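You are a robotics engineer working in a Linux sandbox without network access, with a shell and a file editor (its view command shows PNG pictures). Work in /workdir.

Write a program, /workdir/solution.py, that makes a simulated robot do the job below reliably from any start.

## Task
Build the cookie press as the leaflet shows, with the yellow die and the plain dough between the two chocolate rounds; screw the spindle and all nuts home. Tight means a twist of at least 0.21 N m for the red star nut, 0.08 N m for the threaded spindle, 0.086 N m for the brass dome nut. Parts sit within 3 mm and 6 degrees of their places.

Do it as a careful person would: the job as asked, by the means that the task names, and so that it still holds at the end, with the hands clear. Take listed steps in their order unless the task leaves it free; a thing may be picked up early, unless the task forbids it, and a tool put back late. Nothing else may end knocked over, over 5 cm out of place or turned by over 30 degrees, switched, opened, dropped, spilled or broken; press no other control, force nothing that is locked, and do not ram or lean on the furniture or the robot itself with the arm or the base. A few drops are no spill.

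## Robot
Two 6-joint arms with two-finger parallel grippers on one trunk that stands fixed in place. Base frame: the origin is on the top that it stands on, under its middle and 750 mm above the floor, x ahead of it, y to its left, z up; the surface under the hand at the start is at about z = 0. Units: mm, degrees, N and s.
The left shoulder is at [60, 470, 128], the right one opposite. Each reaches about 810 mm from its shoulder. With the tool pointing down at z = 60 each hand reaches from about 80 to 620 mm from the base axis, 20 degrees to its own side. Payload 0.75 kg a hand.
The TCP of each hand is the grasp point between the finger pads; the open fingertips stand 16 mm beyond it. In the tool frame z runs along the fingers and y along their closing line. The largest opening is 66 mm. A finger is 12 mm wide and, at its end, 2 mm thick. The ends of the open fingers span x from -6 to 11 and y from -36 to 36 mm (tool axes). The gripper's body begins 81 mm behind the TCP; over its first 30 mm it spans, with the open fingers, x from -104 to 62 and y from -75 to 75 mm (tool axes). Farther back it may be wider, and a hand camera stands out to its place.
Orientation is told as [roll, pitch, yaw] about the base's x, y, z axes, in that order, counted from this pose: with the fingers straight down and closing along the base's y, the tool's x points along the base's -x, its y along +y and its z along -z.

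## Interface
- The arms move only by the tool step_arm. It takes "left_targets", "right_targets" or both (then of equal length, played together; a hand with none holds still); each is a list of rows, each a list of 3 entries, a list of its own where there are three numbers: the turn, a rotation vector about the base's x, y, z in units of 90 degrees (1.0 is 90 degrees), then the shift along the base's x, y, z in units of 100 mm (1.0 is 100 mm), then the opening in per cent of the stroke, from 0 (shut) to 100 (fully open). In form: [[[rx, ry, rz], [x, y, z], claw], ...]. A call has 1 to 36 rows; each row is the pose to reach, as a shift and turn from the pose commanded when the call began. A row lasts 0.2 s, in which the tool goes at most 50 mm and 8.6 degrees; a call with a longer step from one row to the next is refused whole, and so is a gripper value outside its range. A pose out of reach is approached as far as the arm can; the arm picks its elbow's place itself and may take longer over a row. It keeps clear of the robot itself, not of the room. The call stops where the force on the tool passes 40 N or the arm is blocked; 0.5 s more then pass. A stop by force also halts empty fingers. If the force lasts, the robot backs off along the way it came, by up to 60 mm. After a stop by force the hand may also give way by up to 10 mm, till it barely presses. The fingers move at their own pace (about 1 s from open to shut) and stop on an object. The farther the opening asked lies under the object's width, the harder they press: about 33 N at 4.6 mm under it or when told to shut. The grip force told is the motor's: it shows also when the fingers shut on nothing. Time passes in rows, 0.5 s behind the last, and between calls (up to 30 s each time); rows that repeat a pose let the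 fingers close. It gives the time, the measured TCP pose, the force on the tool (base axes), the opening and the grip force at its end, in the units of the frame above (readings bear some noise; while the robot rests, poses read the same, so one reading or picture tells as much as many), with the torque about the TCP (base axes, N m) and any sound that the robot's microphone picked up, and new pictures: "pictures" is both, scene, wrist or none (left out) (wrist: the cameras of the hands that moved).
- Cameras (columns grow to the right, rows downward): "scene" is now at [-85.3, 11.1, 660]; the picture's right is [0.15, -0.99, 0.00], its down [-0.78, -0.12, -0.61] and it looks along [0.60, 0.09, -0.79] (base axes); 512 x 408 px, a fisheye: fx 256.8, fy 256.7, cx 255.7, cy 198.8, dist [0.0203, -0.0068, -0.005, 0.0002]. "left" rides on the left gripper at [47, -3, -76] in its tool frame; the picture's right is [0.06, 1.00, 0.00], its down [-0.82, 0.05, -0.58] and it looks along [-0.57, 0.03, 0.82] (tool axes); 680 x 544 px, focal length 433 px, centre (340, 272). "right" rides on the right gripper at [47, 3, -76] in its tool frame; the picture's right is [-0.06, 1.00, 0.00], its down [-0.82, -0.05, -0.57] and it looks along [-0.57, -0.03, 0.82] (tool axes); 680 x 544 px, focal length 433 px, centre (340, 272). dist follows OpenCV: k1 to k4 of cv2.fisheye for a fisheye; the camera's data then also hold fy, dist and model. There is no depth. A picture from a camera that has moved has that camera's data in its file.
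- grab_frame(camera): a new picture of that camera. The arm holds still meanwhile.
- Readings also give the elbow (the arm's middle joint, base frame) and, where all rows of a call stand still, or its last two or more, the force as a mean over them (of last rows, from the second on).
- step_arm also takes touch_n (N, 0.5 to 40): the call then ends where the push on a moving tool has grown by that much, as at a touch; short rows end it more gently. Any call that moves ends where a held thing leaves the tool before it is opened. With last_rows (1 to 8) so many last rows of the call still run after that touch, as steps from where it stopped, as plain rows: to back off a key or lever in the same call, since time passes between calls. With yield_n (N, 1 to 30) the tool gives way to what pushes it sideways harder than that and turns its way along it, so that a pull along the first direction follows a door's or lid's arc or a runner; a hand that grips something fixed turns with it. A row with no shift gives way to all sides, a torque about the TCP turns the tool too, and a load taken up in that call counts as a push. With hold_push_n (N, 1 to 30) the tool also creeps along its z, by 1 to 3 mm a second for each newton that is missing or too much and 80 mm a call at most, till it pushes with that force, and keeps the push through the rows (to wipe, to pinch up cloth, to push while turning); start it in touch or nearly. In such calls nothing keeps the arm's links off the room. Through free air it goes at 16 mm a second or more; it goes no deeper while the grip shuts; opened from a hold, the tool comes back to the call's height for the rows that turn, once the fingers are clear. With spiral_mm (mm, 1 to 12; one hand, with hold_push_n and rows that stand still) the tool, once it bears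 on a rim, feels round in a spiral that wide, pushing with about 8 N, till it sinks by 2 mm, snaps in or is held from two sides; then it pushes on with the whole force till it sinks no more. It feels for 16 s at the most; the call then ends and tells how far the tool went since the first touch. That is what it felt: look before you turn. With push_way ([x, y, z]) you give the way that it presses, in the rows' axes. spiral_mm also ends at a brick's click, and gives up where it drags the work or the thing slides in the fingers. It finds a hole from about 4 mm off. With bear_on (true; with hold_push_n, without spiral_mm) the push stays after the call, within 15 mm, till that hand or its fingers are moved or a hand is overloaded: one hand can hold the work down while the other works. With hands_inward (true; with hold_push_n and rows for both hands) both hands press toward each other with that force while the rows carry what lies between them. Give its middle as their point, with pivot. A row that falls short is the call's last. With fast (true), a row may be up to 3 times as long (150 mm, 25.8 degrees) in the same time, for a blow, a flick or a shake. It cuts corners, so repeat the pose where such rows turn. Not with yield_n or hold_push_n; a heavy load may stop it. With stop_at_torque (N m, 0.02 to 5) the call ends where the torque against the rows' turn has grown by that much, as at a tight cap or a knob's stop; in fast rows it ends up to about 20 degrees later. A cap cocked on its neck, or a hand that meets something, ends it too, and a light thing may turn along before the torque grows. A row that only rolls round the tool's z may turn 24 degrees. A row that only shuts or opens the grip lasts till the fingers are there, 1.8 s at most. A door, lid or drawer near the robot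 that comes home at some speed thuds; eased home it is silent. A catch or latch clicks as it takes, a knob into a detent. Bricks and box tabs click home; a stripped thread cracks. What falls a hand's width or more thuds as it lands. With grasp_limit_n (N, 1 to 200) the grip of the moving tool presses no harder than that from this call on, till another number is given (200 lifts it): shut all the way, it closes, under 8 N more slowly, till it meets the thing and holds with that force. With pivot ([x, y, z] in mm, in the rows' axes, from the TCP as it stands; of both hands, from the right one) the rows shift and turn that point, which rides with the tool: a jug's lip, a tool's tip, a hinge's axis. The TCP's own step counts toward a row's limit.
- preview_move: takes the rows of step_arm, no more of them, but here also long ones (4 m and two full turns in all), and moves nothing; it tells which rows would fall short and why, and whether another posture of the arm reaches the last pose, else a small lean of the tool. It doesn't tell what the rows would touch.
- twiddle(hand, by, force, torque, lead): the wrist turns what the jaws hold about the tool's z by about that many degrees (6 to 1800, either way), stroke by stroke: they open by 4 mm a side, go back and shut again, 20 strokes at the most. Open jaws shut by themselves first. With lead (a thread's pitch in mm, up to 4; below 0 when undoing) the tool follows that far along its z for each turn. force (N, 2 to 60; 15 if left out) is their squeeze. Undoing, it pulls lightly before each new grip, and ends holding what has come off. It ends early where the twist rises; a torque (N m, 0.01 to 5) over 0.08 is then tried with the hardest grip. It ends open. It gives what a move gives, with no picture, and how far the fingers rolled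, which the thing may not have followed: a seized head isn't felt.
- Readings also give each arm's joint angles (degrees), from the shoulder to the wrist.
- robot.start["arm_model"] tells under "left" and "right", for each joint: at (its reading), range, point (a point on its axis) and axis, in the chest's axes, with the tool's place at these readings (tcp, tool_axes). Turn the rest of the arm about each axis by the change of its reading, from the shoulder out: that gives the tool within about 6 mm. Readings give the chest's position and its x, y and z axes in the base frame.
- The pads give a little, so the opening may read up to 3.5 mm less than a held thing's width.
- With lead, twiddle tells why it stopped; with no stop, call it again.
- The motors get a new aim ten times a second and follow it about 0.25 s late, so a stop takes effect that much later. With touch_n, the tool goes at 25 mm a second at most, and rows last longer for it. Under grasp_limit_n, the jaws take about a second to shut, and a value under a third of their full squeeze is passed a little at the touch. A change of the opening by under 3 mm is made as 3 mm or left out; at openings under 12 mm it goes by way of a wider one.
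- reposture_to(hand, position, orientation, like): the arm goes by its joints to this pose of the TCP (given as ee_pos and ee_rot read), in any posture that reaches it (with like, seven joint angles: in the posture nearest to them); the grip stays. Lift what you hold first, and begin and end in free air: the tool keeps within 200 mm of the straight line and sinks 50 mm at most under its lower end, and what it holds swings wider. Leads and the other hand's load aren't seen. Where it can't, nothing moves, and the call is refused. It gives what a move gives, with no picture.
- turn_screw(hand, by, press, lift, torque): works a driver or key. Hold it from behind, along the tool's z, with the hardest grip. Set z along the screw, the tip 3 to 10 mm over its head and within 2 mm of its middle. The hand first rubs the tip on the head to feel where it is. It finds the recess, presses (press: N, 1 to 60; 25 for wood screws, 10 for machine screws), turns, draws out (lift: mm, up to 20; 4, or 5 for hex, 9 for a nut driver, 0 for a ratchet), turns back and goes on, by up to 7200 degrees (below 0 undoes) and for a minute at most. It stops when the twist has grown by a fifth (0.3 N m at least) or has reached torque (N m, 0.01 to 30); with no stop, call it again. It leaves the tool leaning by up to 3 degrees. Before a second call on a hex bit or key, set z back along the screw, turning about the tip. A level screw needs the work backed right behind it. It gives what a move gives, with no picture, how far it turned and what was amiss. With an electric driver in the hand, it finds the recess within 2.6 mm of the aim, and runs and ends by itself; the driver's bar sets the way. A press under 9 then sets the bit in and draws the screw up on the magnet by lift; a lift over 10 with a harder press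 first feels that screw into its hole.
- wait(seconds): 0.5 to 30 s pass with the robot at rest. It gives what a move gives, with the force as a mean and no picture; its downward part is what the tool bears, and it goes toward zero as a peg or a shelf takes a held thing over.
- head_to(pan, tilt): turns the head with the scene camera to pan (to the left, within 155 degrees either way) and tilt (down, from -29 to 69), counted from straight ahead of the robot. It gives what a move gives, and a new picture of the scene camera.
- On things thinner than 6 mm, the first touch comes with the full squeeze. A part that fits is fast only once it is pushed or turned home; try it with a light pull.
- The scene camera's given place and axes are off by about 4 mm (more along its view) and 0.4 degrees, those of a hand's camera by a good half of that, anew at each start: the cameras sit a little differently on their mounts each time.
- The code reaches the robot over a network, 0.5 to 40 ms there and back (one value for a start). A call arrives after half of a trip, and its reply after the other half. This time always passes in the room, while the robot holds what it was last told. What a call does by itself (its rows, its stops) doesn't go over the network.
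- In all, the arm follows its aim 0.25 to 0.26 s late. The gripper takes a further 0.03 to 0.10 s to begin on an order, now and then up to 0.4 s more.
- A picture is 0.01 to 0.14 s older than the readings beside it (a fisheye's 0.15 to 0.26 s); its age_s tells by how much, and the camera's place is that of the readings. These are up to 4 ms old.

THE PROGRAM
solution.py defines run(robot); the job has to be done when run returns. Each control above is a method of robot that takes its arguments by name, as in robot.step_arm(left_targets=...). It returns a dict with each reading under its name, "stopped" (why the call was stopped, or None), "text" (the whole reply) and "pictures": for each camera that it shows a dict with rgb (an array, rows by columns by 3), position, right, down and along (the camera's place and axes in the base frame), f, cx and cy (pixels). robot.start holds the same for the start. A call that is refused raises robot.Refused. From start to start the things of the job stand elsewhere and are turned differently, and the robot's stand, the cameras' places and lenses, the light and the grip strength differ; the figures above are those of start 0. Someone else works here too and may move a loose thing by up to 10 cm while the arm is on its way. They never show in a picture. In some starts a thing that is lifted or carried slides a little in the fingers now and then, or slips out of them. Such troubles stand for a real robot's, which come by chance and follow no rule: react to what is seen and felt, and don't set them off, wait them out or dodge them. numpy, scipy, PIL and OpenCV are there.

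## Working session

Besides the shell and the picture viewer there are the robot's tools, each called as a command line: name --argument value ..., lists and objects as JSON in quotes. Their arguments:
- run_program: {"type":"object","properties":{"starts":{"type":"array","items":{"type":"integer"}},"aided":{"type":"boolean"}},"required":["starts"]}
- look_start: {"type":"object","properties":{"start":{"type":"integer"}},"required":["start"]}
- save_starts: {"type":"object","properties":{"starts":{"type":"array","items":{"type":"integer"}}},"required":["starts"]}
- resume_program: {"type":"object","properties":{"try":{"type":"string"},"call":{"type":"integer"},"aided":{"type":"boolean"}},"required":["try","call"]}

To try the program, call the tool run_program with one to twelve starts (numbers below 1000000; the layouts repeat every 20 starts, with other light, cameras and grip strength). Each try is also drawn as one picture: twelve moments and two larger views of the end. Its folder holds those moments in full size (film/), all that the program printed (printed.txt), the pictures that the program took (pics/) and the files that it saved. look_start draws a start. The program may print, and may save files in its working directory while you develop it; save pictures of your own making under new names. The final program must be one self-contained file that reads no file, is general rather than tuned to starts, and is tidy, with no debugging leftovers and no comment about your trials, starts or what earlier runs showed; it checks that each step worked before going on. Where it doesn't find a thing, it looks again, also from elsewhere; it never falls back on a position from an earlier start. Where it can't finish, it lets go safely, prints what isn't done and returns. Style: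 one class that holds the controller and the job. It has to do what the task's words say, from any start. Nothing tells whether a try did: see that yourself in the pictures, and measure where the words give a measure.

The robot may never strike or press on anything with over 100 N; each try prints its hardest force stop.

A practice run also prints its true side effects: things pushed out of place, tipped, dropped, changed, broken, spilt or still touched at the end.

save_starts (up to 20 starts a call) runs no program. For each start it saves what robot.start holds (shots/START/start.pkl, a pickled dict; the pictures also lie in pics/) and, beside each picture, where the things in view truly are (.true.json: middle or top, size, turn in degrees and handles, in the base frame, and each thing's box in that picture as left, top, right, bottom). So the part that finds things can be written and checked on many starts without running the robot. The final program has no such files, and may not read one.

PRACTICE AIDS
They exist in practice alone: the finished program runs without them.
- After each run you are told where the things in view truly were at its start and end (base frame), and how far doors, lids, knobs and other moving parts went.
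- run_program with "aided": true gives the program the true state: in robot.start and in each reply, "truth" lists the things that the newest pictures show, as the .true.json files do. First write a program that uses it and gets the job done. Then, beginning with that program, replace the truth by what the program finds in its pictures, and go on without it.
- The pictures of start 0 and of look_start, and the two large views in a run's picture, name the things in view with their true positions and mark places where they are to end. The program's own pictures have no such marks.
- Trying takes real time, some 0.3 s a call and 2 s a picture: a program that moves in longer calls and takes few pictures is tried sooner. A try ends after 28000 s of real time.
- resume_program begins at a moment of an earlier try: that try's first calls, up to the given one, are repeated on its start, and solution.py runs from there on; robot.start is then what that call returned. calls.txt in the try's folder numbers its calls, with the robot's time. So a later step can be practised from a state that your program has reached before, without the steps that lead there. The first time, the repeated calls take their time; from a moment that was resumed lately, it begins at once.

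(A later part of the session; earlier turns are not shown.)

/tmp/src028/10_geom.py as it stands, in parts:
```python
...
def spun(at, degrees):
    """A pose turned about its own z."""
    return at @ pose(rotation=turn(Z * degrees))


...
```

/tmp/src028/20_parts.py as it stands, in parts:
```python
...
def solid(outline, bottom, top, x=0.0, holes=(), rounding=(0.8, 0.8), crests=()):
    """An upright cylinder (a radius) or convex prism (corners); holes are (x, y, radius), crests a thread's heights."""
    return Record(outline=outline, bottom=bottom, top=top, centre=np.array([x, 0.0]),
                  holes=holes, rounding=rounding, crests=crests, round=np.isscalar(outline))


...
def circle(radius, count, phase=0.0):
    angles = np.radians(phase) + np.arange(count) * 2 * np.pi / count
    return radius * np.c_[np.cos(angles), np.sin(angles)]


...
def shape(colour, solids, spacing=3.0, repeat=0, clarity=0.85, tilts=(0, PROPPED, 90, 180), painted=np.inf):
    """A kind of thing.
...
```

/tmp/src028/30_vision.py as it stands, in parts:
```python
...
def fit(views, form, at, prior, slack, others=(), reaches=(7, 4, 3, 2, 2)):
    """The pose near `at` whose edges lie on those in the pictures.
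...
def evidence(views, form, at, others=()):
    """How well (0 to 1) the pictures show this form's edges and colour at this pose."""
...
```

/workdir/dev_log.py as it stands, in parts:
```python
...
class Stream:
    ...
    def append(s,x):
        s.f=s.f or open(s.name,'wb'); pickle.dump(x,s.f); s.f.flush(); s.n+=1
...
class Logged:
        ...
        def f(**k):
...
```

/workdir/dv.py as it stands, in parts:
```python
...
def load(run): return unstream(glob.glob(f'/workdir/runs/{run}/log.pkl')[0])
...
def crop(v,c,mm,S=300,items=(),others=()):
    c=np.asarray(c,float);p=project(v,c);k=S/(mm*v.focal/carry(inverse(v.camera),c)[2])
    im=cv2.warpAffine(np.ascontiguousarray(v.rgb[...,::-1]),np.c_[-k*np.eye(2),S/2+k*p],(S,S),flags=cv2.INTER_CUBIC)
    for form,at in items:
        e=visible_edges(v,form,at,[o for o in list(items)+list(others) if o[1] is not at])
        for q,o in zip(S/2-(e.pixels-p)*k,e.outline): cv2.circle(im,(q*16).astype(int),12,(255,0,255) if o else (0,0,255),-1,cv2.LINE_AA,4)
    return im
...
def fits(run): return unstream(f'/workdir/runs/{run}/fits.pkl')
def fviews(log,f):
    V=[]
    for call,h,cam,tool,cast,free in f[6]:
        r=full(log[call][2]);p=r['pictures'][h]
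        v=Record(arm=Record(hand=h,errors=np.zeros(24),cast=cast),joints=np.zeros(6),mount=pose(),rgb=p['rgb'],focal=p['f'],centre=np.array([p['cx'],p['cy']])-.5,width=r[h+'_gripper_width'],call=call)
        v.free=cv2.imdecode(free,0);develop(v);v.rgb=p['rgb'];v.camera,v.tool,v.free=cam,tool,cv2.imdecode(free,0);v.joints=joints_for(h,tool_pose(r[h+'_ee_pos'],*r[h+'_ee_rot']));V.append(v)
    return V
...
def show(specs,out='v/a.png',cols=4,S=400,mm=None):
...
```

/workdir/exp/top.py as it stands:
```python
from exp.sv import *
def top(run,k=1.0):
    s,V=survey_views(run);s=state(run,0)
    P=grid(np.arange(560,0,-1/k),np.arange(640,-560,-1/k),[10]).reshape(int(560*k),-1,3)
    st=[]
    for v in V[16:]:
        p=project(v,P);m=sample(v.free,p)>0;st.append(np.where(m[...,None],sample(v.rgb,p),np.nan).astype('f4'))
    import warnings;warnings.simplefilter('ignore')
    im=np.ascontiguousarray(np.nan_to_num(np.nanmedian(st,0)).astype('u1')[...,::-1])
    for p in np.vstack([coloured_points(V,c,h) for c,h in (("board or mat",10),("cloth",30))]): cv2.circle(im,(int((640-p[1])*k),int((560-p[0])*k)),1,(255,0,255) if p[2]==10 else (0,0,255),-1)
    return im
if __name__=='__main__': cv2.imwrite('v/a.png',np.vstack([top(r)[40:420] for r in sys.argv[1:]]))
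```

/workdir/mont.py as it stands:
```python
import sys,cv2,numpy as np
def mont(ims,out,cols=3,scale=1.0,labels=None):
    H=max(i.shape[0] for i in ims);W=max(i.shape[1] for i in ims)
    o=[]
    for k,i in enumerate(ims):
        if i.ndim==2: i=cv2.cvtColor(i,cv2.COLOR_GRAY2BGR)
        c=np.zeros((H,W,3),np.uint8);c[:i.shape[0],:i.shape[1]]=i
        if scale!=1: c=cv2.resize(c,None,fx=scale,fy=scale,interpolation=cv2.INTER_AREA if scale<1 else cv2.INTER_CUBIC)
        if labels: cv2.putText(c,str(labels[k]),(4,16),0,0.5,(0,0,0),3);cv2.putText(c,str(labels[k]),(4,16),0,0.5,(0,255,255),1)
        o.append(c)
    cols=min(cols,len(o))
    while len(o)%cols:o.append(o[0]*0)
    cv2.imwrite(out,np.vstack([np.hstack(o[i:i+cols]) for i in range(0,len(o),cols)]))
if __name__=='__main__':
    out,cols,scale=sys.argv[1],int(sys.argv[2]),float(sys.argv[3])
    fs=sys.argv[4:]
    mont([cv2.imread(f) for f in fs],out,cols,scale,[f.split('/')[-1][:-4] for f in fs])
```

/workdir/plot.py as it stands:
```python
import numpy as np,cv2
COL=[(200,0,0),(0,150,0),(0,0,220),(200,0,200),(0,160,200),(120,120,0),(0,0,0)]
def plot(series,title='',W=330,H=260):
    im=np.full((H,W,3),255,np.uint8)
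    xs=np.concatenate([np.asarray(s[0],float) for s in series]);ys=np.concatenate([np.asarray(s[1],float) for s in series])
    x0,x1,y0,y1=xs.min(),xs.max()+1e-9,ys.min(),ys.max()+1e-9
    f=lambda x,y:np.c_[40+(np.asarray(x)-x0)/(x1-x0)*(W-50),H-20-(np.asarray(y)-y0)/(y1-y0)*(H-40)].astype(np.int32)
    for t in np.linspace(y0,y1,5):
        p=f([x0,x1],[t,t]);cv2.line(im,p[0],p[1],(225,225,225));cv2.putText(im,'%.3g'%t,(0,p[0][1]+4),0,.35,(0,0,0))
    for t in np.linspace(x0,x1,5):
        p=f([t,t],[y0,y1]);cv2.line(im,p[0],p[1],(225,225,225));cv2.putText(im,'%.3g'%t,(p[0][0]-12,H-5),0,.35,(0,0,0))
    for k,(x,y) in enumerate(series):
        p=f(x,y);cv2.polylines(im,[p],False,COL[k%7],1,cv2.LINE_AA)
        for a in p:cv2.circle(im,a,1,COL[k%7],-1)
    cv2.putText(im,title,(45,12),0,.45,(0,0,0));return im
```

run_program --starts '[26,28,10,11,12,13,36,17]' --aided true

```text
start 26: the program ran to its end; ended at 2248 s after 1715 calls; force stops 0; side effects: none; picture: runs/028_start26/film.png
truly, at the start (base frame, mm): cookie press base middle [347.0, 13.0, 101.0], turned 15.0 degrees; drip dish middle [267.0, -167.0, 18.0], turned -90.0 degrees; cradle plate middle [265.0, 292.0, 15.0], turned -90.0 degrees; brass die cup middle [345.0, -167.0, 25.0], turned -90.0 degrees; yellow flower die middle [267.0, -311.0, 15.0], turned -90.0 degrees; clear press barrel middle [426.0, -143.0, 50.0], turned -154.0 degrees; chocolate dough round middle [345.0, -239.0, 21.0], turned -90.0 degrees; plain dough round middle [345.0, -311.0, 21.0], turned -90.0 degrees; chocolate dough round middle [365.0, -367.0, 21.0], turned 65.0 degrees; white piston middle [443.0, -255.0, 23.0], turned 177.0 degrees; spacer tube middle [430.0, 350.0, 65.0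], turned -90.0 degrees; spacer tube middle [430.0, 295.0, 65.0], turned -90.0 degrees; press bridge middle [343.0, 292.0, 20.0], turned -90.0 degrees; black hand grip middle [414.0, 186.0, 16.0], turned -59.0 degrees; red star nut middle [259.0, 142.0, 19.0], turned -116.0 degrees; red star nut middle [280.0, 404.0, 9.0], turned 120.0 degrees
truly, at the end (base frame, mm): cookie press base middle [170.0, 60.0, 101.0], turned -15.0 degrees; cradle plate middle [170.0, 60.0, 57.0], turned -15.0 degrees; brass die cup middle [170.0, 60.0, 67.0], turned 14.0 degrees; yellow flower die middle [169.0, 60.0, 69.0], turned 19.0 degrees; clear press barrel middle [169.0, 60.0, 114.0], turned -118.0 degrees; plain dough round middle [169.0, 62.0, 107.0], turned -46.0 degrees; white piston middle [169.0, 60.0, 153.0], turned -128.0 degrees; spacer tube middle [108.0, 76.0, 117.0], turned -152.0 degrees; spacer tube middle [232.0, 44.0, 117.0], turned -134.0 degrees; press bridge middle [171.0, 61.0, 182.0], turned -15.0 degrees; black hand grip middle [171.0, 61.0, 238.0], turned -41.0 degrees; red star nut middle [108.0, 77.0, 194.0], turned -171.0 degrees; red star nut middle [232.0, 44.0, 194.0], turned 98.0 degrees; threaded spindle middle [171.0, 61.0, 211.0], turned 129.0 degrees; brass dome nut middle [171.0, 61.0, 255.0], turned -86.0 degrees; blue bar die middle [267.0, -383.0, 15.0], turned -90.0 degrees
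The cookie press is built.

start 28: the program ran to its end; ended at 2097 s after 1632 calls; force stops 0; side effects: none; picture: runs/028_start28/film.png
truly, at the start (base frame, mm): cookie press base middle [357.0, -47.0, 101.0], turned -179.0 degrees; drip dish middle [304.0, -215.0, 18.0], turned -88.0 degrees; cradle plate middle [315.0, 242.0, 15.0], turned -90.0 degrees; brass die cup middle [382.0, -212.0, 25.0], turned -88.0 degrees; yellow flower die middle [309.0, -359.0, 15.0], turned -88.0 degrees; clear press barrel middle [460.0, -209.0, 50.0], turned -88.0 degrees; chocolate dough round middle [385.0, -284.0, 21.0], turned -88.0 degrees; plain dough round middle [387.0, -356.0, 21.0], turned -88.0 degrees; chocolate dough round middle [390.0, -428.0, 21.0], turned -88.0 degrees; white piston middle [446.0, -283.0, 23.0], turned 31.0 degrees; spacer tube middle [480.0, 300.0, 65.0], turned -90.0 degrees; spacer tube middle [480.0, 245.0, 65.0], turned -90.0 degrees; press bridge middle [393.0, 242.0, 20.0], turned -90.0 degrees; black hand grip middle [452.0, 111.0, 16.0], turned -11.0 degrees; red star nut middle [310.0, 113.0, 19.0], turned -90.0 degrees; red star nut middle [375.0, 96.0, 19.0], turned -22.0 degrees
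truly, at the end (base frame, mm): cookie press base middle [169.0, 54.0, 101.0], turned 141.0 degrees; drip dish middle [169.0, 54.0, 22.0], turned -32.0 degrees; cradle plate middle [169.0, 54.0, 57.0], turned -39.0 degrees; brass die cup middle [169.0, 54.0, 67.0], turned -19.0 degrees; yellow flower die middle [169.0, 53.0, 69.0], turned -4.0 degrees; clear press barrel middle [170.0, 53.0, 114.0], turned -13.0 degrees; chocolate dough round middle [171.0, 52.0, 85.0], turned -44.0 degrees; plain dough round middle [171.0, 53.0, 107.0], turned -25.0 degrees; chocolate dough round middle [168.0, 53.0, 129.0], turned -11.0 degrees; white piston middle [169.0, 53.0, 153.0], turned 77.0 degrees; spacer tube middle [219.0, 13.0, 117.0], turned -138.0 degrees; spacer tube middle [120.0, 93.0, 117.0], turned -158.0 degrees; press bridge middle [169.0, 54.0, 182.0], turned -38.0 degrees; black hand grip middle [169.0, 54.0, 238.0], turned -40.0 degrees; red star nut middle [119.0, 94.0, 194.0], turned 158.0 degrees; red star nut middle [219.0, 14.0, 194.0], turned -84.0 degrees
The cookie press is built.

start 10: the program ran to its end; ended at 412 s after 190 calls; force stops 0; side effects: none; picture: runs/028_start10/film.png
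truly, at the start (base frame, mm): cookie press base middle [268.0, 108.0, 101.0], turned -159.0 degrees; drip dish middle [261.0, -77.0, 18.0], turned -91.0 degrees; cradle plate middle [260.0, 395.0, 15.0], turned -91.0 degrees; brass die cup middle [339.0, -78.0, 25.0], turned -91.0 degrees; yellow flower die middle [258.0, -221.0, 15.0], turned -91.0 degrees; clear press barrel middle [417.0, -80.0, 50.0], turned -91.0 degrees; chocolate dough round middle [337.0, -150.0, 21.0], turned -91.0 degrees; plain dough round middle [336.0, -222.0, 21.0], turned -91.0 degrees; chocolate dough round middle [335.0, -294.0, 21.0], turned -91.0 degrees; white piston middle [396.0, -209.0, 23.0], turned 53.0 degrees; spacer tube middle [426.0, 450.0, 65.0], turned -91.0 degrees; spacer tube middle [425.0, 395.0, 65.0], turned -91.0 degrees; press bridge middle [338.0, 393.0, 20.0], turned -91.0 degrees; black hand grip middle [413.0, 267.0, 16.0], turned -91.0 degrees; red star nut middle [328.0, 523.0, 9.0], turned 147.0 degrees; red star nut middle [436.0, 496.0, 9.0], turned -17.0 degrees
truly, at the end (base frame, mm): cookie press base middle [172.0, 69.0, 101.0], turned -161.0 degrees; drip dish middle [172.0, 68.0, 22.0], turned -77.0 degrees; cradle plate middle [284.0, 349.0, 15.0], turned -91.0 degrees; brass die cup middle [339.0, -78.0, 25.0], turned -91.0 degrees; yellow flower die middle [258.0, -221.0, 15.0], turned -91.0 degrees; clear press barrel middle [417.0, -80.0, 50.0], turned -91.0 degrees; chocolate dough round middle [338.0, -150.0, 21.0], turned -91.0 degrees; plain dough round middle [336.0, -222.0, 21.0], turned -91.0 degrees; chocolate dough round middle [335.0, -294.0, 21.0], turned -91.0 degrees; white piston middle [396.0, -209.0, 23.0], turned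 53.0 degrees; spacer tube middle [426.0, 450.0, 65.0], turned -91.0 degrees; spacer tube middle [425.0, 395.0, 65.0], turned -91.0 degrees; press bridge middle [338.0, 393.0, 20.0], turned -91.0 degrees; black hand grip middle [413.0, 267.0, 16.0], turned -91.0 degrees; red star nut middle [328.0, 523.0, 9.0], turned 147.0 degrees; red star nut middle [436.0, 496.0, 9.0], turned -17.0 degrees
Gave up: the cradle cannot be gripped. Not in place: cradle, yellow die, cup, barrel, chocolate dough 1, plain dough, chocolate dough 2, piston, spacer 1, spacer 2, bridge, star nut 1, star nut 2, spindle, hand grip, dome nut.

start 11: the program ran to its end; ended at 2004 s after 1565 calls; force stops 0; side effects: none; picture: runs/028_start11/film.png
truly, at the start (base frame, mm): cookie press base middle [277.0, -17.0, 101.0], turned -12.0 degrees; drip dish middle [247.0, -149.0, 18.0], turned 93.0 degrees; cradle plate middle [251.0, 371.0, 15.0], turned 90.0 degrees; brass die cup middle [332.0, -171.0, 25.0], turned -89.0 degrees; yellow flower die middle [257.0, -317.0, 15.0], turned -89.0 degrees; clear press barrel middle [410.0, -169.0, 50.0], turned -89.0 degrees; chocolate dough round middle [327.0, -258.0, 21.0], turned 3.0 degrees; plain dough round middle [335.0, -315.0, 21.0], turned -89.0 degrees; chocolate dough round middle [337.0, -387.0, 21.0], turned -89.0 degrees; white piston middle [413.0, -313.0, 23.0], turned -89.0 degrees; spacer tube middle [424.0, 367.0, 65.0], turned -90.0 degrees; spacer tube middle [424.0, 312.0, 65.0], turned -90.0 degrees; press bridge middle [337.0, 309.0, 20.0], turned -90.0 degrees; black hand grip middle [415.0, 184.0, 16.0], turned -90.0 degrees; red star nut middle [255.0, 179.0, 19.0], turned -90.0 degrees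; red star nut middle [349.0, 175.0, 19.0], turned -2.0 degrees
truly, at the end (base frame, mm): cookie press base middle [166.0, 61.0, 101.0], turned -33.0 degrees; drip dish middle [166.0, 60.0, 22.0], turned 139.0 degrees; cradle plate middle [166.0, 61.0, 57.0], turned 147.0 degrees; brass die cup middle [167.0, 61.0, 67.0], turned -19.0 degrees; yellow flower die middle [167.0, 62.0, 69.0], turned -48.0 degrees; clear press barrel middle [166.0, 60.0, 114.0], turned -21.0 degrees; chocolate dough round middle [166.0, 61.0, 85.0], turned 21.0 degrees; plain dough round middle [166.0, 61.0, 107.0], turned -46.0 degrees; chocolate dough round middle [166.0, 60.0, 129.0], turned -25.0 degrees; white piston middle [165.0, 60.0, 153.0], turned -43.0 degrees; spacer tube middle [112.0, 95.0, 117.0], turned -153.0 degrees; spacer tube middle [220.0, 26.0, 117.0], turned -138.0 degrees; press bridge middle [166.0, 61.0, 182.0], turned -33.0 degrees; black hand grip middle [166.0, 60.0, 238.0], turned -118.0 degrees; red star nut middle [220.0, 26.0, 194.0], turned -149.0 degrees; red star nut middle [112.0, 96.0, 194.0], turned -78.0 degrees
The cookie press is built.

start 12: the program ran to its end; ended at 2118 s after 1668 calls; force stops 0; side effects: none; picture: runs/028_start12/film.png
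truly, at the start (base frame, mm): cookie press base middle [373.0, 103.0, 101.0], turned 26.0 degrees; drip dish middle [317.0, -67.0, 18.0], turned -90.0 degrees; cradle plate middle [315.0, 392.0, 15.0], turned -90.0 degrees; brass die cup middle [395.0, -67.0, 25.0], turned -90.0 degrees; yellow flower die middle [317.0, -211.0, 15.0], turned -90.0 degrees; clear press barrel middle [468.0, -112.0, 50.0], turned -7.0 degrees; chocolate dough round middle [395.0, -139.0, 21.0], turned -90.0 degrees; plain dough round middle [395.0, -211.0, 21.0], turned -90.0 degrees; chocolate dough round middle [395.0, -283.0, 21.0], turned -90.0 degrees; white piston middle [503.0, -174.0, 23.0], turned -171.0 degrees; spacer tube middle [480.0, 450.0, 65.0], turned -90.0 degrees; spacer tube middle [480.0, 395.0, 65.0], turned -90.0 degrees; press bridge middle [393.0, 392.0, 20.0], turned -90.0 degrees; black hand grip middle [470.0, 267.0, 16.0], turned -90.0 degrees; red star nut middle [414.0, 517.0, 9.0], turned 146.0 degrees; red star nut middle [391.0, 241.0, 19.0], turned -169.0 degrees
truly, at the end (base frame, mm): cookie press base middle [163.0, 48.0, 101.0], turned 19.0 degrees; cradle plate middle [163.0, 48.0, 57.0], turned -161.0 degrees; brass die cup middle [163.0, 47.0, 67.0], turned -55.0 degrees; yellow flower die middle [163.0, 46.0, 69.0], turned -70.0 degrees; clear press barrel middle [163.0, 47.0, 114.0], turned -8.0 degrees; chocolate dough round middle [163.0, 47.0, 129.0], turned -53.0 degrees; plain dough round middle [163.0, 48.0, 107.0], turned -45.0 degrees; chocolate dough round middle [164.0, 46.0, 85.0], turned -45.0 degrees; white piston middle [162.0, 47.0, 153.0], turned -124.0 degrees; spacer tube middle [102.0, 26.0, 117.0], turned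 -150.0 degrees; press bridge middle [163.0, 48.0, 182.0], turned -160.0 degrees; black hand grip middle [163.0, 47.0, 238.0], turned -116.0 degrees; red star nut middle [223.0, 69.0, 194.0], turned 32.0 degrees; red star nut middle [103.0, 26.0, 194.0], turned 142.0 degrees; threaded spindle middle [163.0, 48.0, 211.0], turned 132.0 degrees; brass dome nut middle [163.0, 48.0, 255.0], turned 2.0 degrees
The cookie press is built.

start 13: the program ran to its end; ended at 2221 s after 1681 calls; force stops 0; side effects: none; picture: runs/028_start13/film.png
truly, at the start (base frame, mm): cookie press base middle [389.0, 160.0, 101.0], turned -88.0 degrees; drip dish middle [288.0, 3.0, 18.0], turned 4.0 degrees; cradle plate middle [315.0, 442.0, 15.0], turned -90.0 degrees; brass die cup middle [472.0, 5.0, 25.0], turned -94.0 degrees; yellow flower die middle [314.0, -167.0, 15.0], turned -89.0 degrees; clear press barrel middle [472.0, -82.0, 50.0], turned 12.0 degrees; chocolate dough round middle [391.0, -94.0, 21.0], turned -89.0 degrees; plain dough round middle [395.0, -150.0, 21.0], turned -6.0 degrees; chocolate dough round middle [393.0, -238.0, 21.0], turned -89.0 degrees; white piston middle [392.0, 6.0, 23.0], turned 113.0 degrees; spacer tube middle [480.0, 500.0, 65.0], turned -90.0 degrees; spacer tube middle [480.0, 445.0, 65.0], turned -90.0 degrees; press bridge middle [393.0, 442.0, 20.0], turned -90.0 degrees; black hand grip middle [470.0, 317.0, 16.0], turned -90.0 degrees; red star nut middle [299.0, 290.0, 19.0], turned 7.0 degrees; red star nut middle [390.0, 330.0, 19.0], turned 12.0 degrees
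truly, at the end (base frame, mm): cookie press base middle [150.0, 54.0, 101.0], turned 179.0 degrees; cradle plate middle [149.0, 53.0, 57.0], turned -1.0 degrees; brass die cup middle [149.0, 53.0, 67.0], turned -140.0 degrees; clear press barrel middle [150.0, 53.0, 114.0], turned 60.0 degrees; spacer tube middle [86.0, 55.0, 117.0], turned 179.0 degrees; press bridge middle [149.0, 54.0, 182.0], turned -1.0 degrees; black hand grip middle [149.0, 53.0, 238.0], turned -154.0 degrees; red star nut middle [214.0, 53.0, 194.0], turned -48.0 degrees; red star nut middle [86.0, 55.0, 194.0], turned -47.0 degrees; threaded spindle middle [149.0, 54.0, 211.0], turned 77.0 degrees; brass dome nut middle [149.0, 54.0, 255.0], turned 56.0 degrees; green tea towel middle [338.0, -409.0, 21.0], its own corners [[424.0, -512.0, 7.0], [305.0, -427.0, 1.0], [236.0, -326.0, 35.0], [451.0, -447.0, 18.0]], 19% lying open; press parts board middle [397.0, 406.0, 17.0], turned -90.0 degrees; blue bar die middle [315.0, -239.0, 15.0], turned -89.0 degrees; red star die middle [313.0, -95.0, 15.0], turned -89.0 degrees; green pastry board middle [392.0, -130.0, 5.0], turned -89.0 degrees
The cookie press is built.

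start 36: the program ran to its end; ended at 2103 s after 1617 calls; force stops 0; side effects: none; picture: runs/028_start36/film.png
truly, at the start (base frame, mm): cookie press base middle [347.0, 104.0, 101.0], turned 177.0 degrees; drip dish middle [317.0, -67.0, 18.0], turned -90.0 degrees; cradle plate middle [305.0, 392.0, 15.0], turned -93.0 degrees; brass die cup middle [395.0, -67.0, 25.0], turned -90.0 degrees; yellow flower die middle [317.0, -211.0, 15.0], turned -90.0 degrees; clear press barrel middle [473.0, -67.0, 50.0], turned -90.0 degrees; chocolate dough round middle [395.0, -139.0, 21.0], turned -90.0 degrees; plain dough round middle [395.0, -211.0, 21.0], turned -90.0 degrees; chocolate dough round middle [395.0, -283.0, 21.0], turned -90.0 degrees; white piston middle [491.0, -178.0, 23.0], turned 34.0 degrees; spacer tube middle [473.0, 441.0, 65.0], turned -93.0 degrees; spacer tube middle [470.0, 386.0, 65.0], turned -93.0 degrees; press bridge middle [383.0, 388.0, 20.0], turned -93.0 degrees; black hand grip middle [454.0, 259.0, 16.0], turned -93.0 degrees; red star nut middle [296.0, 241.0, 19.0], turned -31.0 degrees; red star nut middle [356.0, 260.0, 19.0], turned -93.0 degrees
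truly, at the end (base frame, mm): cookie press base middle [159.0, 59.0, 101.0], turned -148.0 degrees; cradle plate middle [159.0, 59.0, 57.0], turned -148.0 degrees; brass die cup middle [159.0, 60.0, 67.0], turned -75.0 degrees; yellow flower die middle [159.0, 59.0, 69.0], turned -90.0 degrees; clear press barrel middle [160.0, 59.0, 114.0], turned -79.0 degrees; chocolate dough round middle [160.0, 59.0, 85.0], turned -64.0 degrees; plain dough round middle [161.0, 59.0, 107.0], turned -56.0 degrees; chocolate dough round middle [159.0, 58.0, 129.0], turned -52.0 degrees; white piston middle [160.0, 58.0, 153.0], turned 87.0 degrees; spacer tube middle [105.0, 25.0, 117.0], turned -155.0 degrees; press bridge middle [160.0, 59.0, 182.0], turned -148.0 degrees; black hand grip middle [160.0, 58.0, 238.0], turned -157.0 degrees; red star nut middle [105.0, 25.0, 194.0], turned -95.0 degrees; red star nut middle [214.0, 93.0, 194.0], turned -143.0 degrees; threaded spindle middle [160.0, 59.0, 211.0], turned 125.0 degrees; brass dome nut middle [160.0, 59.0, 255.0], turned 145.0 degrees
The cookie press is built.

start 17: the program ran to its end; ended at 1630 s after 1092 calls; force stops 0; side effects: none; picture: runs/028_start17/film.png
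truly, at the start (base frame, mm): cookie press base middle [380.0, 30.0, 101.0], turned 18.0 degrees; drip dish middle [317.0, -117.0, 18.0], turned -90.0 degrees; cradle plate middle [302.0, 352.0, 15.0], turned -90.0 degrees; brass die cup middle [395.0, -117.0, 25.0], turned -90.0 degrees; yellow flower die middle [317.0, -261.0, 15.0], turned -90.0 degrees; clear press barrel middle [467.0, -137.0, 50.0], turned 14.0 degrees; chocolate dough round middle [395.0, -189.0, 21.0], turned -90.0 degrees; plain dough round middle [395.0, -261.0, 21.0], turned -90.0 degrees; chocolate dough round middle [395.0, -333.0, 21.0], turned -90.0 degrees; white piston middle [469.0, -241.0, 23.0], turned 126.0 degrees; spacer tube middle [468.0, 409.0, 65.0], turned -90.0 degrees; spacer tube middle [467.0, 354.0, 65.0], turned -90.0 degrees; press bridge middle [371.0, 332.0, 20.0], turned 95.0 degrees; black hand grip middle [443.0, 208.0, 16.0], turned -17.0 degrees; red star nut middle [297.0, 223.0, 19.0], turned -90.0 degrees; red star nut middle [359.0, 223.0, 19.0], turned -90.0 degrees
truly, at the end (base frame, mm): cookie press base middle [169.0, 71.0, 101.0], turned -13.0 degrees; cradle plate middle [169.0, 72.0, 57.0], turned -13.0 degrees; brass die cup middle [170.0, 72.0, 67.0], turned -106.0 degrees; clear press barrel middle [169.0, 71.0, 114.0], turned 46.0 degrees; plain dough round middle [167.0, 72.0, 107.0], turned -43.0 degrees; white piston middle [168.0, 71.0, 153.0], turned 179.0 degrees; spacer tube middle [232.0, 57.0, 117.0], turned -139.0 degrees; spacer tube middle [107.0, 86.0, 117.0], turned -149.0 degrees; press bridge middle [169.0, 72.0, 182.0], turned 167.0 degrees; black hand grip middle [443.0, 208.0, 16.0], turned -17.0 degrees; red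 star nut middle [232.0, 57.0, 194.0], turned -149.0 degrees; red star nut middle [107.0, 85.0, 194.0], turned -156.0 degrees; threaded spindle middle [391.0, 486.0, 12.0], turned 117.0 degrees; brass dome nut middle [473.0, -333.0, 21.0], turned -90.0 degrees; blue bar die middle [317.0, -333.0, 15.0], turned -90.0 degrees; green tea towel middle [338.0, -509.0, 21.0], its own corners [[424.0, -612.0, 7.0], [305.0, -527.0, 1.0], [236.0, -426.0, 35.0], [451.0, -547.0, 18.0]], 19% lying open
Gave up: the spindle cannot be gripped. Not in place: spindle, hand grip, dome nut.
```

```bash
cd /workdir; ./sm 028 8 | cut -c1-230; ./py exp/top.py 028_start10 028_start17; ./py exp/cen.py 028
```

```text
== 028_start10 -1@75 0@152 -1@232 1@232 
[131 246s] SETBACK cradle the cradle is no longer there
[149 297s] SETBACK cradle the cradle cannot be gripped
[159 326s] SETBACK cradle the cradle cannot be gripped
[169 355s] SETBACK cradle the cradle cannot be gripped
[179 380s] SETBACK cradle the cradle cannot be gripped
[189 406s] SETBACK cradle the cradle cannot be gripped
Gave up: the cradle cannot be gripped. Not in place: cradle, yellow die, cup, barrel, chocolate doug
== 028_start11 -1@73 0@144 -1@224 1@224 2@297 3@358 4@425 5@486 6@547 7@607 8@682 9@755 10@835 11@912 12@959 13@1160 14@1358 15@1622 16@1679 
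The cookie press is built.
== 028_start12 -1@75 0@151 -1@220 1@220 2@301 3@368 4@451 5@529 6@589 7@654 8@724 9@796 10@880 11@960 12@1021 13@1247 14@1453 15@1725 16@1788 
The cookie press is built.
== 028_start13 -1@73 0@207 -1@287 1@287 2@358 3@414 4@492 5@559 6@617 7@681 8@753 9@815 10@897 11@978 12@1055 13@1271 14@1494 15@1773 16@1835 
[1364 1855s] SETBACK dome nut the dome nut is no longer there
The cookie press is built.
== 028_start17 -1@75 0@149 -1@227 1@227 2@302 3@356 4@426 5@489 6@561 7@632 8@693 9@752 10@832 11@983 12@1038 13@1265 14@1473 
[525 853s] SETBACK spacer 2 stopped in row 1 (left hand): the held thing left the tool; the commanded pose is now the measured one
[1041 1480s] SETBACK spindle the spindle cannot be gripped
[1051 1510s] SETBACK spindle the spindle cannot be gripped
[1061 1538s] SETBACK spindle the spindle cannot be gripped
[1071 1567s] SETBACK spindle the spindle cannot be gripped
[1081 1595s] SETBACK spindle the spindle cannot be gripped
[1091 1627s] SETBACK spindle the spindle cannot be gripped
Gave up: the spindle cannot be gripped. Not in place: spindle, hand grip, dome nut.
== 028_start26 -1@77 0@149 -1@235 1@235 2@309 3@446 4@527 5@587 6@654 7@723 8@782 9@839 10@922 11@1000 12@1063 13@1265 14@1478 15@1874 16@1935 
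[233 402s] SETBACK yellow die the yellow die is not on its seat
[1083 1498s] SETBACK spindle something is in the way to the spindle
[1098 1536s] SETBACK spindle the spindle cannot be gripped
[1154 1636s] replanned True
The cookie press is built.
== 028_start28 -1@75 0@194 -1@272 1@272 2@352 3@453 4@528 5@603 6@659 7@717 8@783 9@850 10@930 11@1007 12@1062 13@1255 14@1464 15@1729 16@1788 
[232 407s] SETBACK yellow die the yellow die is not on its seat
The cookie press is built.
== 028_start36 -1@75 0@190 -1@269 1@269 2@342 3@401 4@478 5@545 6@607 7@665 8@723 9@781 10@858 11@949 12@1022 13@1230 14@1447 15@1719 16@1778 
[459 758s] replanned True
The cookie press is built.
cup [1.  0.9 1.  1. ] [0.1 0.5 0.  0. ] [-0.6 -1.8 -1.  -2. ] [1.4 0.1 0.  0. ] [-0. -1.  0. -1.] [-0.1  0.7  0.   0. ] [-0.4  1.   0.   1. ]
  seen rms [0.7 1. ] [0.19 0.04] true [0.53 0.99] [ 0.   -0.14] resid [0.19 0.19] [0.55 0.28] (rounding .41)
barrel [ 0.2 -0.   0.   0. ] [-0.5 -0.6 -1.  -1. ] [-0.8 -0.4 -1.  -1. ] [0.7 1.2 1.  1. ] [-0.8  0.9 -1.   1. ] [-0.1 -0.2  0.   0. ] [-0.4  1.2 -1.   1. ]
  seen rms [0.49 0.72] [-0.24  0.31] true [0.73 0.83] [-0.43  0.14] resid [0.18 0.16] [0.31 0.26] (rounding .41)
```

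View /workdir/v/a.png

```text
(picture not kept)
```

```bash
cd /workdir; ./lv 028_start26 | awk -F'[][ ]' '$2>1066 && $2<1185' | grep -v "settle\|trim\|travel\|review\|within" | cut -c1-150 | head -60; ./lv 028_start28 | awk -F'[][ ]' '$2>208 && $2<262' | grep -v "settle\|travel\|review" | cut -c1-130 | head -40
```

```text
[1067 1467s] roll q6 54 [229.4 48.4 189.9] [0.8 -0.1] [3.5,-8.3,6.5] T 0.26 26.9 ([232,44,194],116,0)
[1068 1467s] roll q6 70 [229.2 48.6 189.9] [0.7 -0.1] [2.5,-7.6,5.8] T 0.48 26.9 ([232,44,194],100,0)
[1069 1468s] roll q6 73 [229.2 48.5 189.9] [0.8 -0.1] [-1.3,0.7,0.6] T 0.54 26.9 ([232,44,194],98,0)
[1069 1468s] TIGHT star nut 2 0.7183425170140367
[1074 1478s] fit star nut 2 0.86 [0.86 -0.59 -0.62 -0.02 -0.6 0.01] [231.12 49.45 183.88]
[1074 1478s] STATE 14 call 1074
[1076 1485s] option left -40 1.21 0.69 [-14. 46. -22. 8. 104. 17.] [-49. 20. 11. 40. 65. -113.]
[1076 1485s] option left 40 1.38 0.6 [-14. 45. -21. 8. 103. -163.] [-49. 28. -1. 34. 80. 57.]
[1076 1485s] option left -50 0.91 0.74 [-13. 39. -13. 6. 92. 17.] [-52. 27. 5. 46. 77. -124.]
[1076 1485s] option left 50 1.33 0.62 [-13. 38. -11. 6. 91. -163.] [-53. 28. 5. 45. 77. 55.]
[1078 1493s] fit spindle 0.39 [2.87 10.05 0.5 5.56 5.1 -6.12] [413.62 451.69 5.9]
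[1080 1495s] feel [-11.43 8.23 -15.52 -0.2 0.24 0.05] 0.1 [11.9,-3.1,-2.8] 40.8
[1081 1496s] feel [-6. 7.15 -8.83 0.23 0.01 0.25] 0.0 [11.1,-3.1,-4.3] 40.8
[1082 1497s] feel [-2.71 4.85 -6.66 0.41 0.38 0.5] 1.4 [12.9,-4.5,-0.9] 40.8
[1083 1498s] feel [-1.06 2.93 -5.86 0.17 0.86 0.47] 5.0 [11.7,-4.7,6.6] 40.5
[1083 1498s] SETBACK spindle something is in the way to the spindle
[1090 1515s] fit base 0.81 [1.11 -0.74 0.26 0.27 -0.69 0.77] [169.21 64.84 -1.21]
[1090 1515s] locate base 0.78
[1094 1529s] fit spindle 0.29 [0.18 -1.07 0.24 0.17 -0.9 0.24] [413.8 450.62 6.15]
[1096 1533s] fit spindle 0.33 [1.12 -0.21 -0.95 -0.14 -0.27 0.53] [414.74 451.48 4.95]
[1096 1533s] locate spindle 0.39
[1098 1536s] SETBACK spindle the spindle cannot be gripped
[1102 1549s] fit base 0.78 [-0.13 -0.1 -1.31 0.58 -0.82 0.27] [168.82 63.57 -1.87]
[1102 1549s] locate base 0.76
[1106 1564s] fit spindle 0.41 [4.26 -1.53 -7.64 -4.42 -9.99 -2.88] [420.55 449.16 -4.]
[1106 1564s] locate spindle 0.41
[1108 1566s] option left -40 1.43 0.69 [-15. 42. -16. 11. 95. 23.] [-49. 20. 11. 40. 65. -113.]
[1108 1566s] option left 40 1.24 0.6 [-15. 41. -15. 11. 95. -157.] [-49. 28. -1. 34. 80. 57.]
[1108 1566s] option left -50 1.05 0.74 [-14. 35. -8. 7. 84. 23.] [-52. 27. 5. 46. 77. -124.]
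[1108 1566s] option left 50 1.17 0.62 [-13. 34. -6. 8. 84. -156.] [-53. 28. 5. 45. 77. 55.]
[1108 1566s] option left -60 1.3 0.79 [-12. 29. 1. 4. 72. 26.] [-54. 36. -4. 48. 90. -130.]
[1108 1566s] option left 60 1.33 0.66 [-11. 28. 2. 4. 72. -154.] [-54. 36. -4. 48. 90. 49.]
[1110 1573s] fit spindle 0.38 [-0.68 -0.76 -0.04 -0.88 -1.03 1.02] [419.99 447.91 -3.43]
[1112 1576s] feel [-7.12 5.82 -13.04 0.18 -0.2 0.24] 0.0 [11,-3,-1.7] 40.8
[1113 1577s] feel [-2.95 3.57 -6.87 -0.17 0.04 -0.17] 0.0 [11.3,-2.7,-3.1] 40.8
[1114 1578s] feel [-0.41 0.54 -0.09 -0.19 0.19 0.14] 0.0 [10.4,-3.6,-2.4] 40.8
[1116 1580s] gripped spindle 25.8 33.1
[1119 1588s] fit spindle 0.41 [0.39 -0.22 -0.08 0.24 -0.74 -0.26] [427.68 237.59 53.48]
[1121 1592s] fit spindle 0.46 [-0.09 0.03 -0.01 0.13 -0.26 -0.28] [365.52 218.37 49.18]
[1123 1595s] fit spindle 0.45 [-0.05 -0.09 -0.24 -0.13 0.38 -0.18] [395.12 177.68 46.57]
[1123 1595s] fit holder 0.73 [-1.56 0.12 -0.14 -0.02 0.02 0.] [425.17 236.1 9.78]
[1125 1600s] feel [0.16 0.06 -2.13 -0.43 -0.38 0.57] 0.0 [0.9,-0.4,2.5] 25.8
[1126 1601s] feel [0.04 -0.23 -1.04 -0.42 -0.37 0.38] 0.2 [-1.5,0.9,1.3] 25.8
[1127 1602s] feel [-1.69 0.71 -1.54 0.09 0.21 0.05] 1.7 [0.4,0.3,1.1] 25.8
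[1128 1602s] feel [-0.13 0.39 0.1 0.1 -0.04 -0.16] 0.6 [1.7,-1.9,2] 25.8
[1129 1603s] feel [0.02 0.11 -6.11 0.05 -0.09 -0.22] 2.0 [0.1,0,2.2] 25.8
[1132 1606s] feel [-0.31 -0.82 -3.37 -0.46 -0.27 -0.08] 0.0 [-2.7,3.2,0.6] 25.8
[1135 1609s] feel [-0.45 -0.8 -3.28 -0.51 -0.32 -0.24] 1.7 [-3.1,2.3,6.6] 25.8
[1139 1613s] feel [-2.39 -0.03 -3.14 0.15 -0.16 0.06] 3.3 [3.8,-1.8,7.1] 25.8
[1143 1616s] feel [-1.15 0.13 -2.86 0.92 -0.42 -0.23] 4.7 [4.9,-1,7.8] 25.8
[1144 1619s] stir 1.5 [-1.61 0.69 0.11]
[1145 1620s] feel [0.44 -0.6 -6.32 1.07 -0.67 -0.7] 10.0 [2.6,-1.1,12.9] 25.8
[1146 1623s] stir 2.5 [0.6 -0.35 -0.17]
[1147 1626s] stir 3.5 [-0.72 0.33 -0.06]
[1147 1626s] entered spindle -0.1 [-0.57 0.57 24.09 -0.8 0.39 0.18]
[1150 1629s] fit spindle 0.56 [-5.28 -4.47 -2.25 -6.86 8.04 -0.46] [418.56 232.95 41.97]
[1152 1633s] fit spindle 0.63 [-0.15 -0.09 0.03 -0.5 0.58 0.32] [358.9 214.7 48.1]
[1154 1636s] fit spindle 0.61 [-0.39 -0.08 0.06 -0.22 0.18 0.2] [398.66 158.36 44.89]
[1154 1636s] fit holder 0.7 [-0.17 0.18 -0.11 -0.02 0.02 0.] [424.99 236.28 9.68]
[1154 1636s] replanned True
[210 380s] fit yellow die 0.67 [-0.64 -0.45 1.06 -2.3 0.94 1.97] [361.96 -171.46 81.23]
[212 383s] fit yellow die 0.65 [-0.09 0. -0.11 0.26 0.04 -0.06] [406.53 -247.14 81.77]
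[212 383s] fit cup 0.88 [-0.82 -0.44 -0.07 0.03 0.05 0.] [383.84 -211.03 10.69]
[214 387s] feel [-2.03 0.9 -6.23 -0.15 -0.04 0.01] 0.0 [1.8,-0.1,2.9] 42.9
[215 388s] feel [-0.11 0.93 -0.34 -0.18 -0.05 -0.03] 0.0 [1.6,-0.1,2.2] 42.9
[218 390s] trim [0.14 -0.08 0.09]
[218 390s] feel [0.14 -0.08 -4.16 0.02 -0.04 0.09] 0.0 [-1.1,-1.7,2] 42.9
[219 391s] trim [-0.14 -0.24 0.08]
[219 391s] feel [-0.14 -0.24 -2.16 -0.04 0.04 0.08] 0.0 [-0.4,-2.5,2] 42.9
[220 392s] trim [0.18 0.94 -0.15]
[221 393s] trim [0.26 0.18 0.]
[221 393s] feel [0.26 0.18 -0.33 0.25 -0.26 0.] 0.0 [-0.9,-1.2,1.9] 42.9
[222 394s] feel [-0.33 -0.58 -0.53 0.19 -0.18 -0.01] 0.0 [0.4,0,1.8] 42.9
[222 394s] entered yellow die 3.5 [0.33 0.58 13.53 -0.19 0.18 0.01]
[222 394s] trim [-0.34 -0.57 -0.]
[223 395s] trim [-0.24 -0.57 -0.]
[224 396s] trim [-0.23 -0.67 -0.]
[225 397s] trim [-0.13 -0.67 -0.1]
[226 398s] trim [0.65 -0.47 -0.14]
[227 398s] lowered yellow die [-0.87 0.33 0.05 -0.68 0.23 0.22]
[232 407s] fit yellow die 0.75 [0.69 -0.41 4.47 8.46 -0.06 -14.07] [384.54 -211.44 28.16]
[232 407s] within yellow die [0.68 -0.4 4.47] 8.5
[232 407s] SETBACK yellow die the yellow die is not on its seat
[236 415s] fit cup 0.91 [0.83 -3.1 -0.43 1.1 1.32 0.73] [384.66 -214.13 10.26]
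[236 415s] locate cup 0.89
[240 425s] fit yellow die 0.85 [0.59 -2.71 3.53 -8.81 0.65 -0.14] [385.13 -214.15 31.69]
[240 425s] within yellow die [-0.28 0.79 8.85] 0.6
[240 425s] within yellow die [-0.28 0.79 8.85] 0.6
[242 431s] feel [0.12 -1.72 -31.35 -0.03 0.03 0.28] 0.0 [0.8,0.1,2.4] 0.0
[243 432s] feel [0.44 -0.44 -26.67 -0.07 0.1 -0.16] 0.0 [0.8,0.7,2.8] 0.0
[244 433s] feel [0.22 -0.32 -23.34 0.03 -0.07 -0.17] 0.0 [-1.6,-1,2.5] 0.0
[245 434s] feel [-0.08 0.52 -19.56 0.33 -0.01 -0.2] 0.0 [1.5,1.3,2.7] 0.0
[246 435s] feel [-0.41 0.38 -14.96 0.31 -0.02 -0.03] 0.0 [0.8,1.5,2.9] 0.0
[247 436s] feel [0.4 0.82 -10.68 0.19 0.15 0.03] 0.0 [0,-0.9,2.8] 0.0
[248 437s] feel [-0.64 -1.03 -8.47 -0.23 0.25 0.11] 0.5 [-0.5,0.8,2.8] 0.0
[249 438s] feel [0.33 0.16 -3.81 0.36 -0.34 -0.09] 0.0 [-0.4,-1.4,1.4] 0.0
[250 438s] feel [-0.09 -0.03 -1.14 0.2 -0.09 -0.12] 0.0 [0.1,1.4,2.7] 0.0
[251 439s] feel [0.34 0.19 0.07 0.25 -0.18 -0.12] 0.0 [-0.9,0,2.1] 0.0
[252 442s] stir 3 [0.49 0.35 -0.4]
[253 445s] stir 5 [0.85 0.25 -0.27]
```

```bash
cd /workdir; cat > /tmp/a.py <<'EOF'
from dv import *
show([('028_start26','spindle',1066,1098),('028_start28','yellow',226,233),('028_start26','yellow',226,233)],cols=4,S=300,mm=130)
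EOF
./py /tmp/a.py
```

```text
(no output)
```

View /workdir/v/a.png

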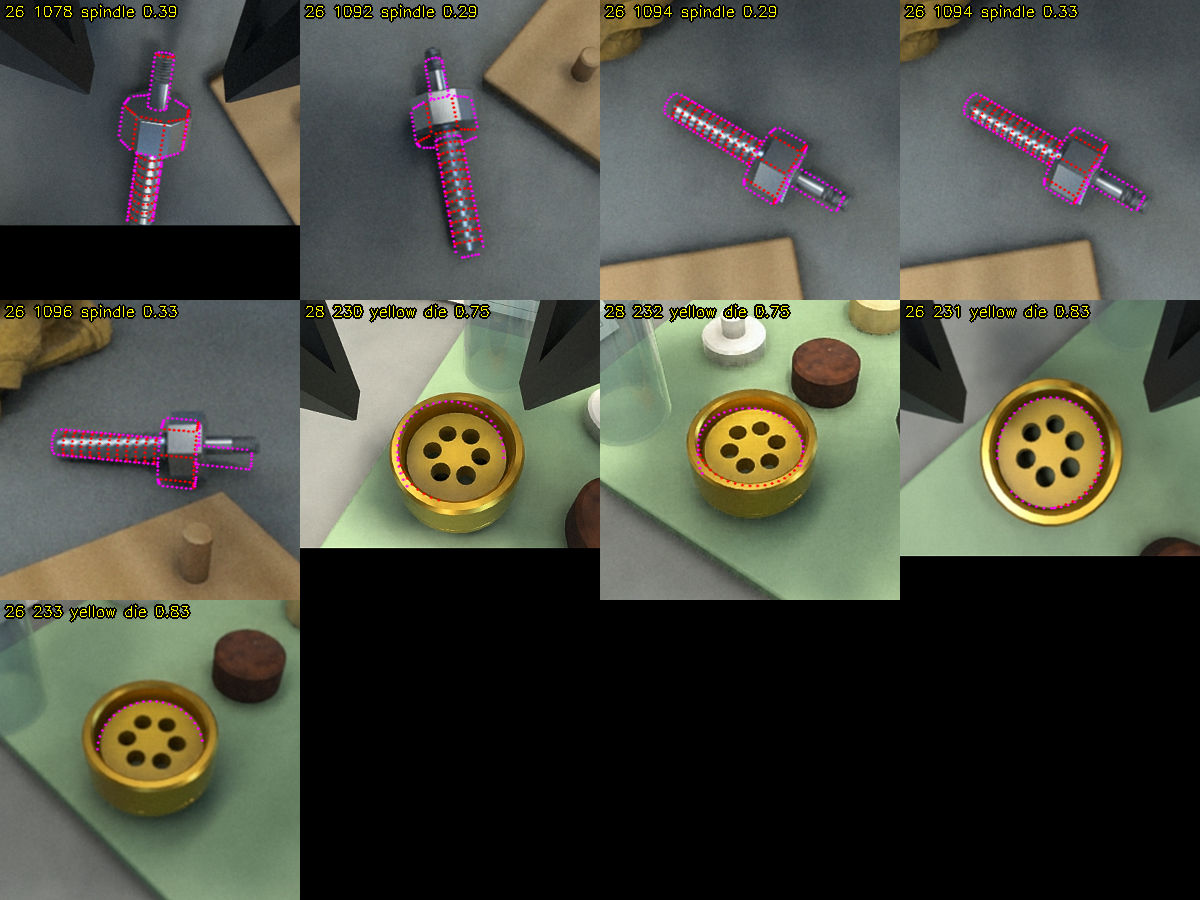

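```bash
cd /workdir; cat > /tmp/a.py <<'EOF'
from dv import *
D=[]
for run in ('028_start28','028_start26','028_start11'):
    log=load(run);f=[f for f in fits(run) if f[1]=='yellow die'][0];D.append((fviews(log,f),f[3]))
def form(R,r): return shape("yellow",[solid(22.5,0,9,holes=[(x,y,r) for x,y in circle(R,6)])],repeat=60)
F=form(11.5,4)
D=[(V,max((fit(V,F,spun(a,s),spun(a,s),[1,1,.3,.1,.1,10]) for s in range(0,60,10)),key=lambda a:evidence(V,F,a))) for V,a in D]
for R in (10.5,11,11.5,12,12.5): print(R,[round(float(np.mean([evidence(V,form(R,r),fit(V,form(R,r),a,a,[1,1,.3,.1,.1,10])) for V,a in D])),2) for r in (3,3.3,3.6,4,4.4,4.8)])
mont([crop(V[0],a[:3,3]+Z*5,60,400,[(form(11.5,3.8),a)]) for V,a in D],'v/a.png',3)
EOF
./py /tmp/a.py
```

```text
10.5 [0.77, 0.82, 0.85, 0.85, 0.86, 0.83]
11 [0.77, 0.83, 0.85, 0.86, 0.86, 0.83]
11.5 [0.75, 0.8, 0.82, 0.84, 0.83, 0.77]
12 [0.66, 0.7, 0.74, 0.76, 0.73, 0.7]
12.5 [0.57, 0.58, 0.58, 0.59, 0.61, 0.61]
```

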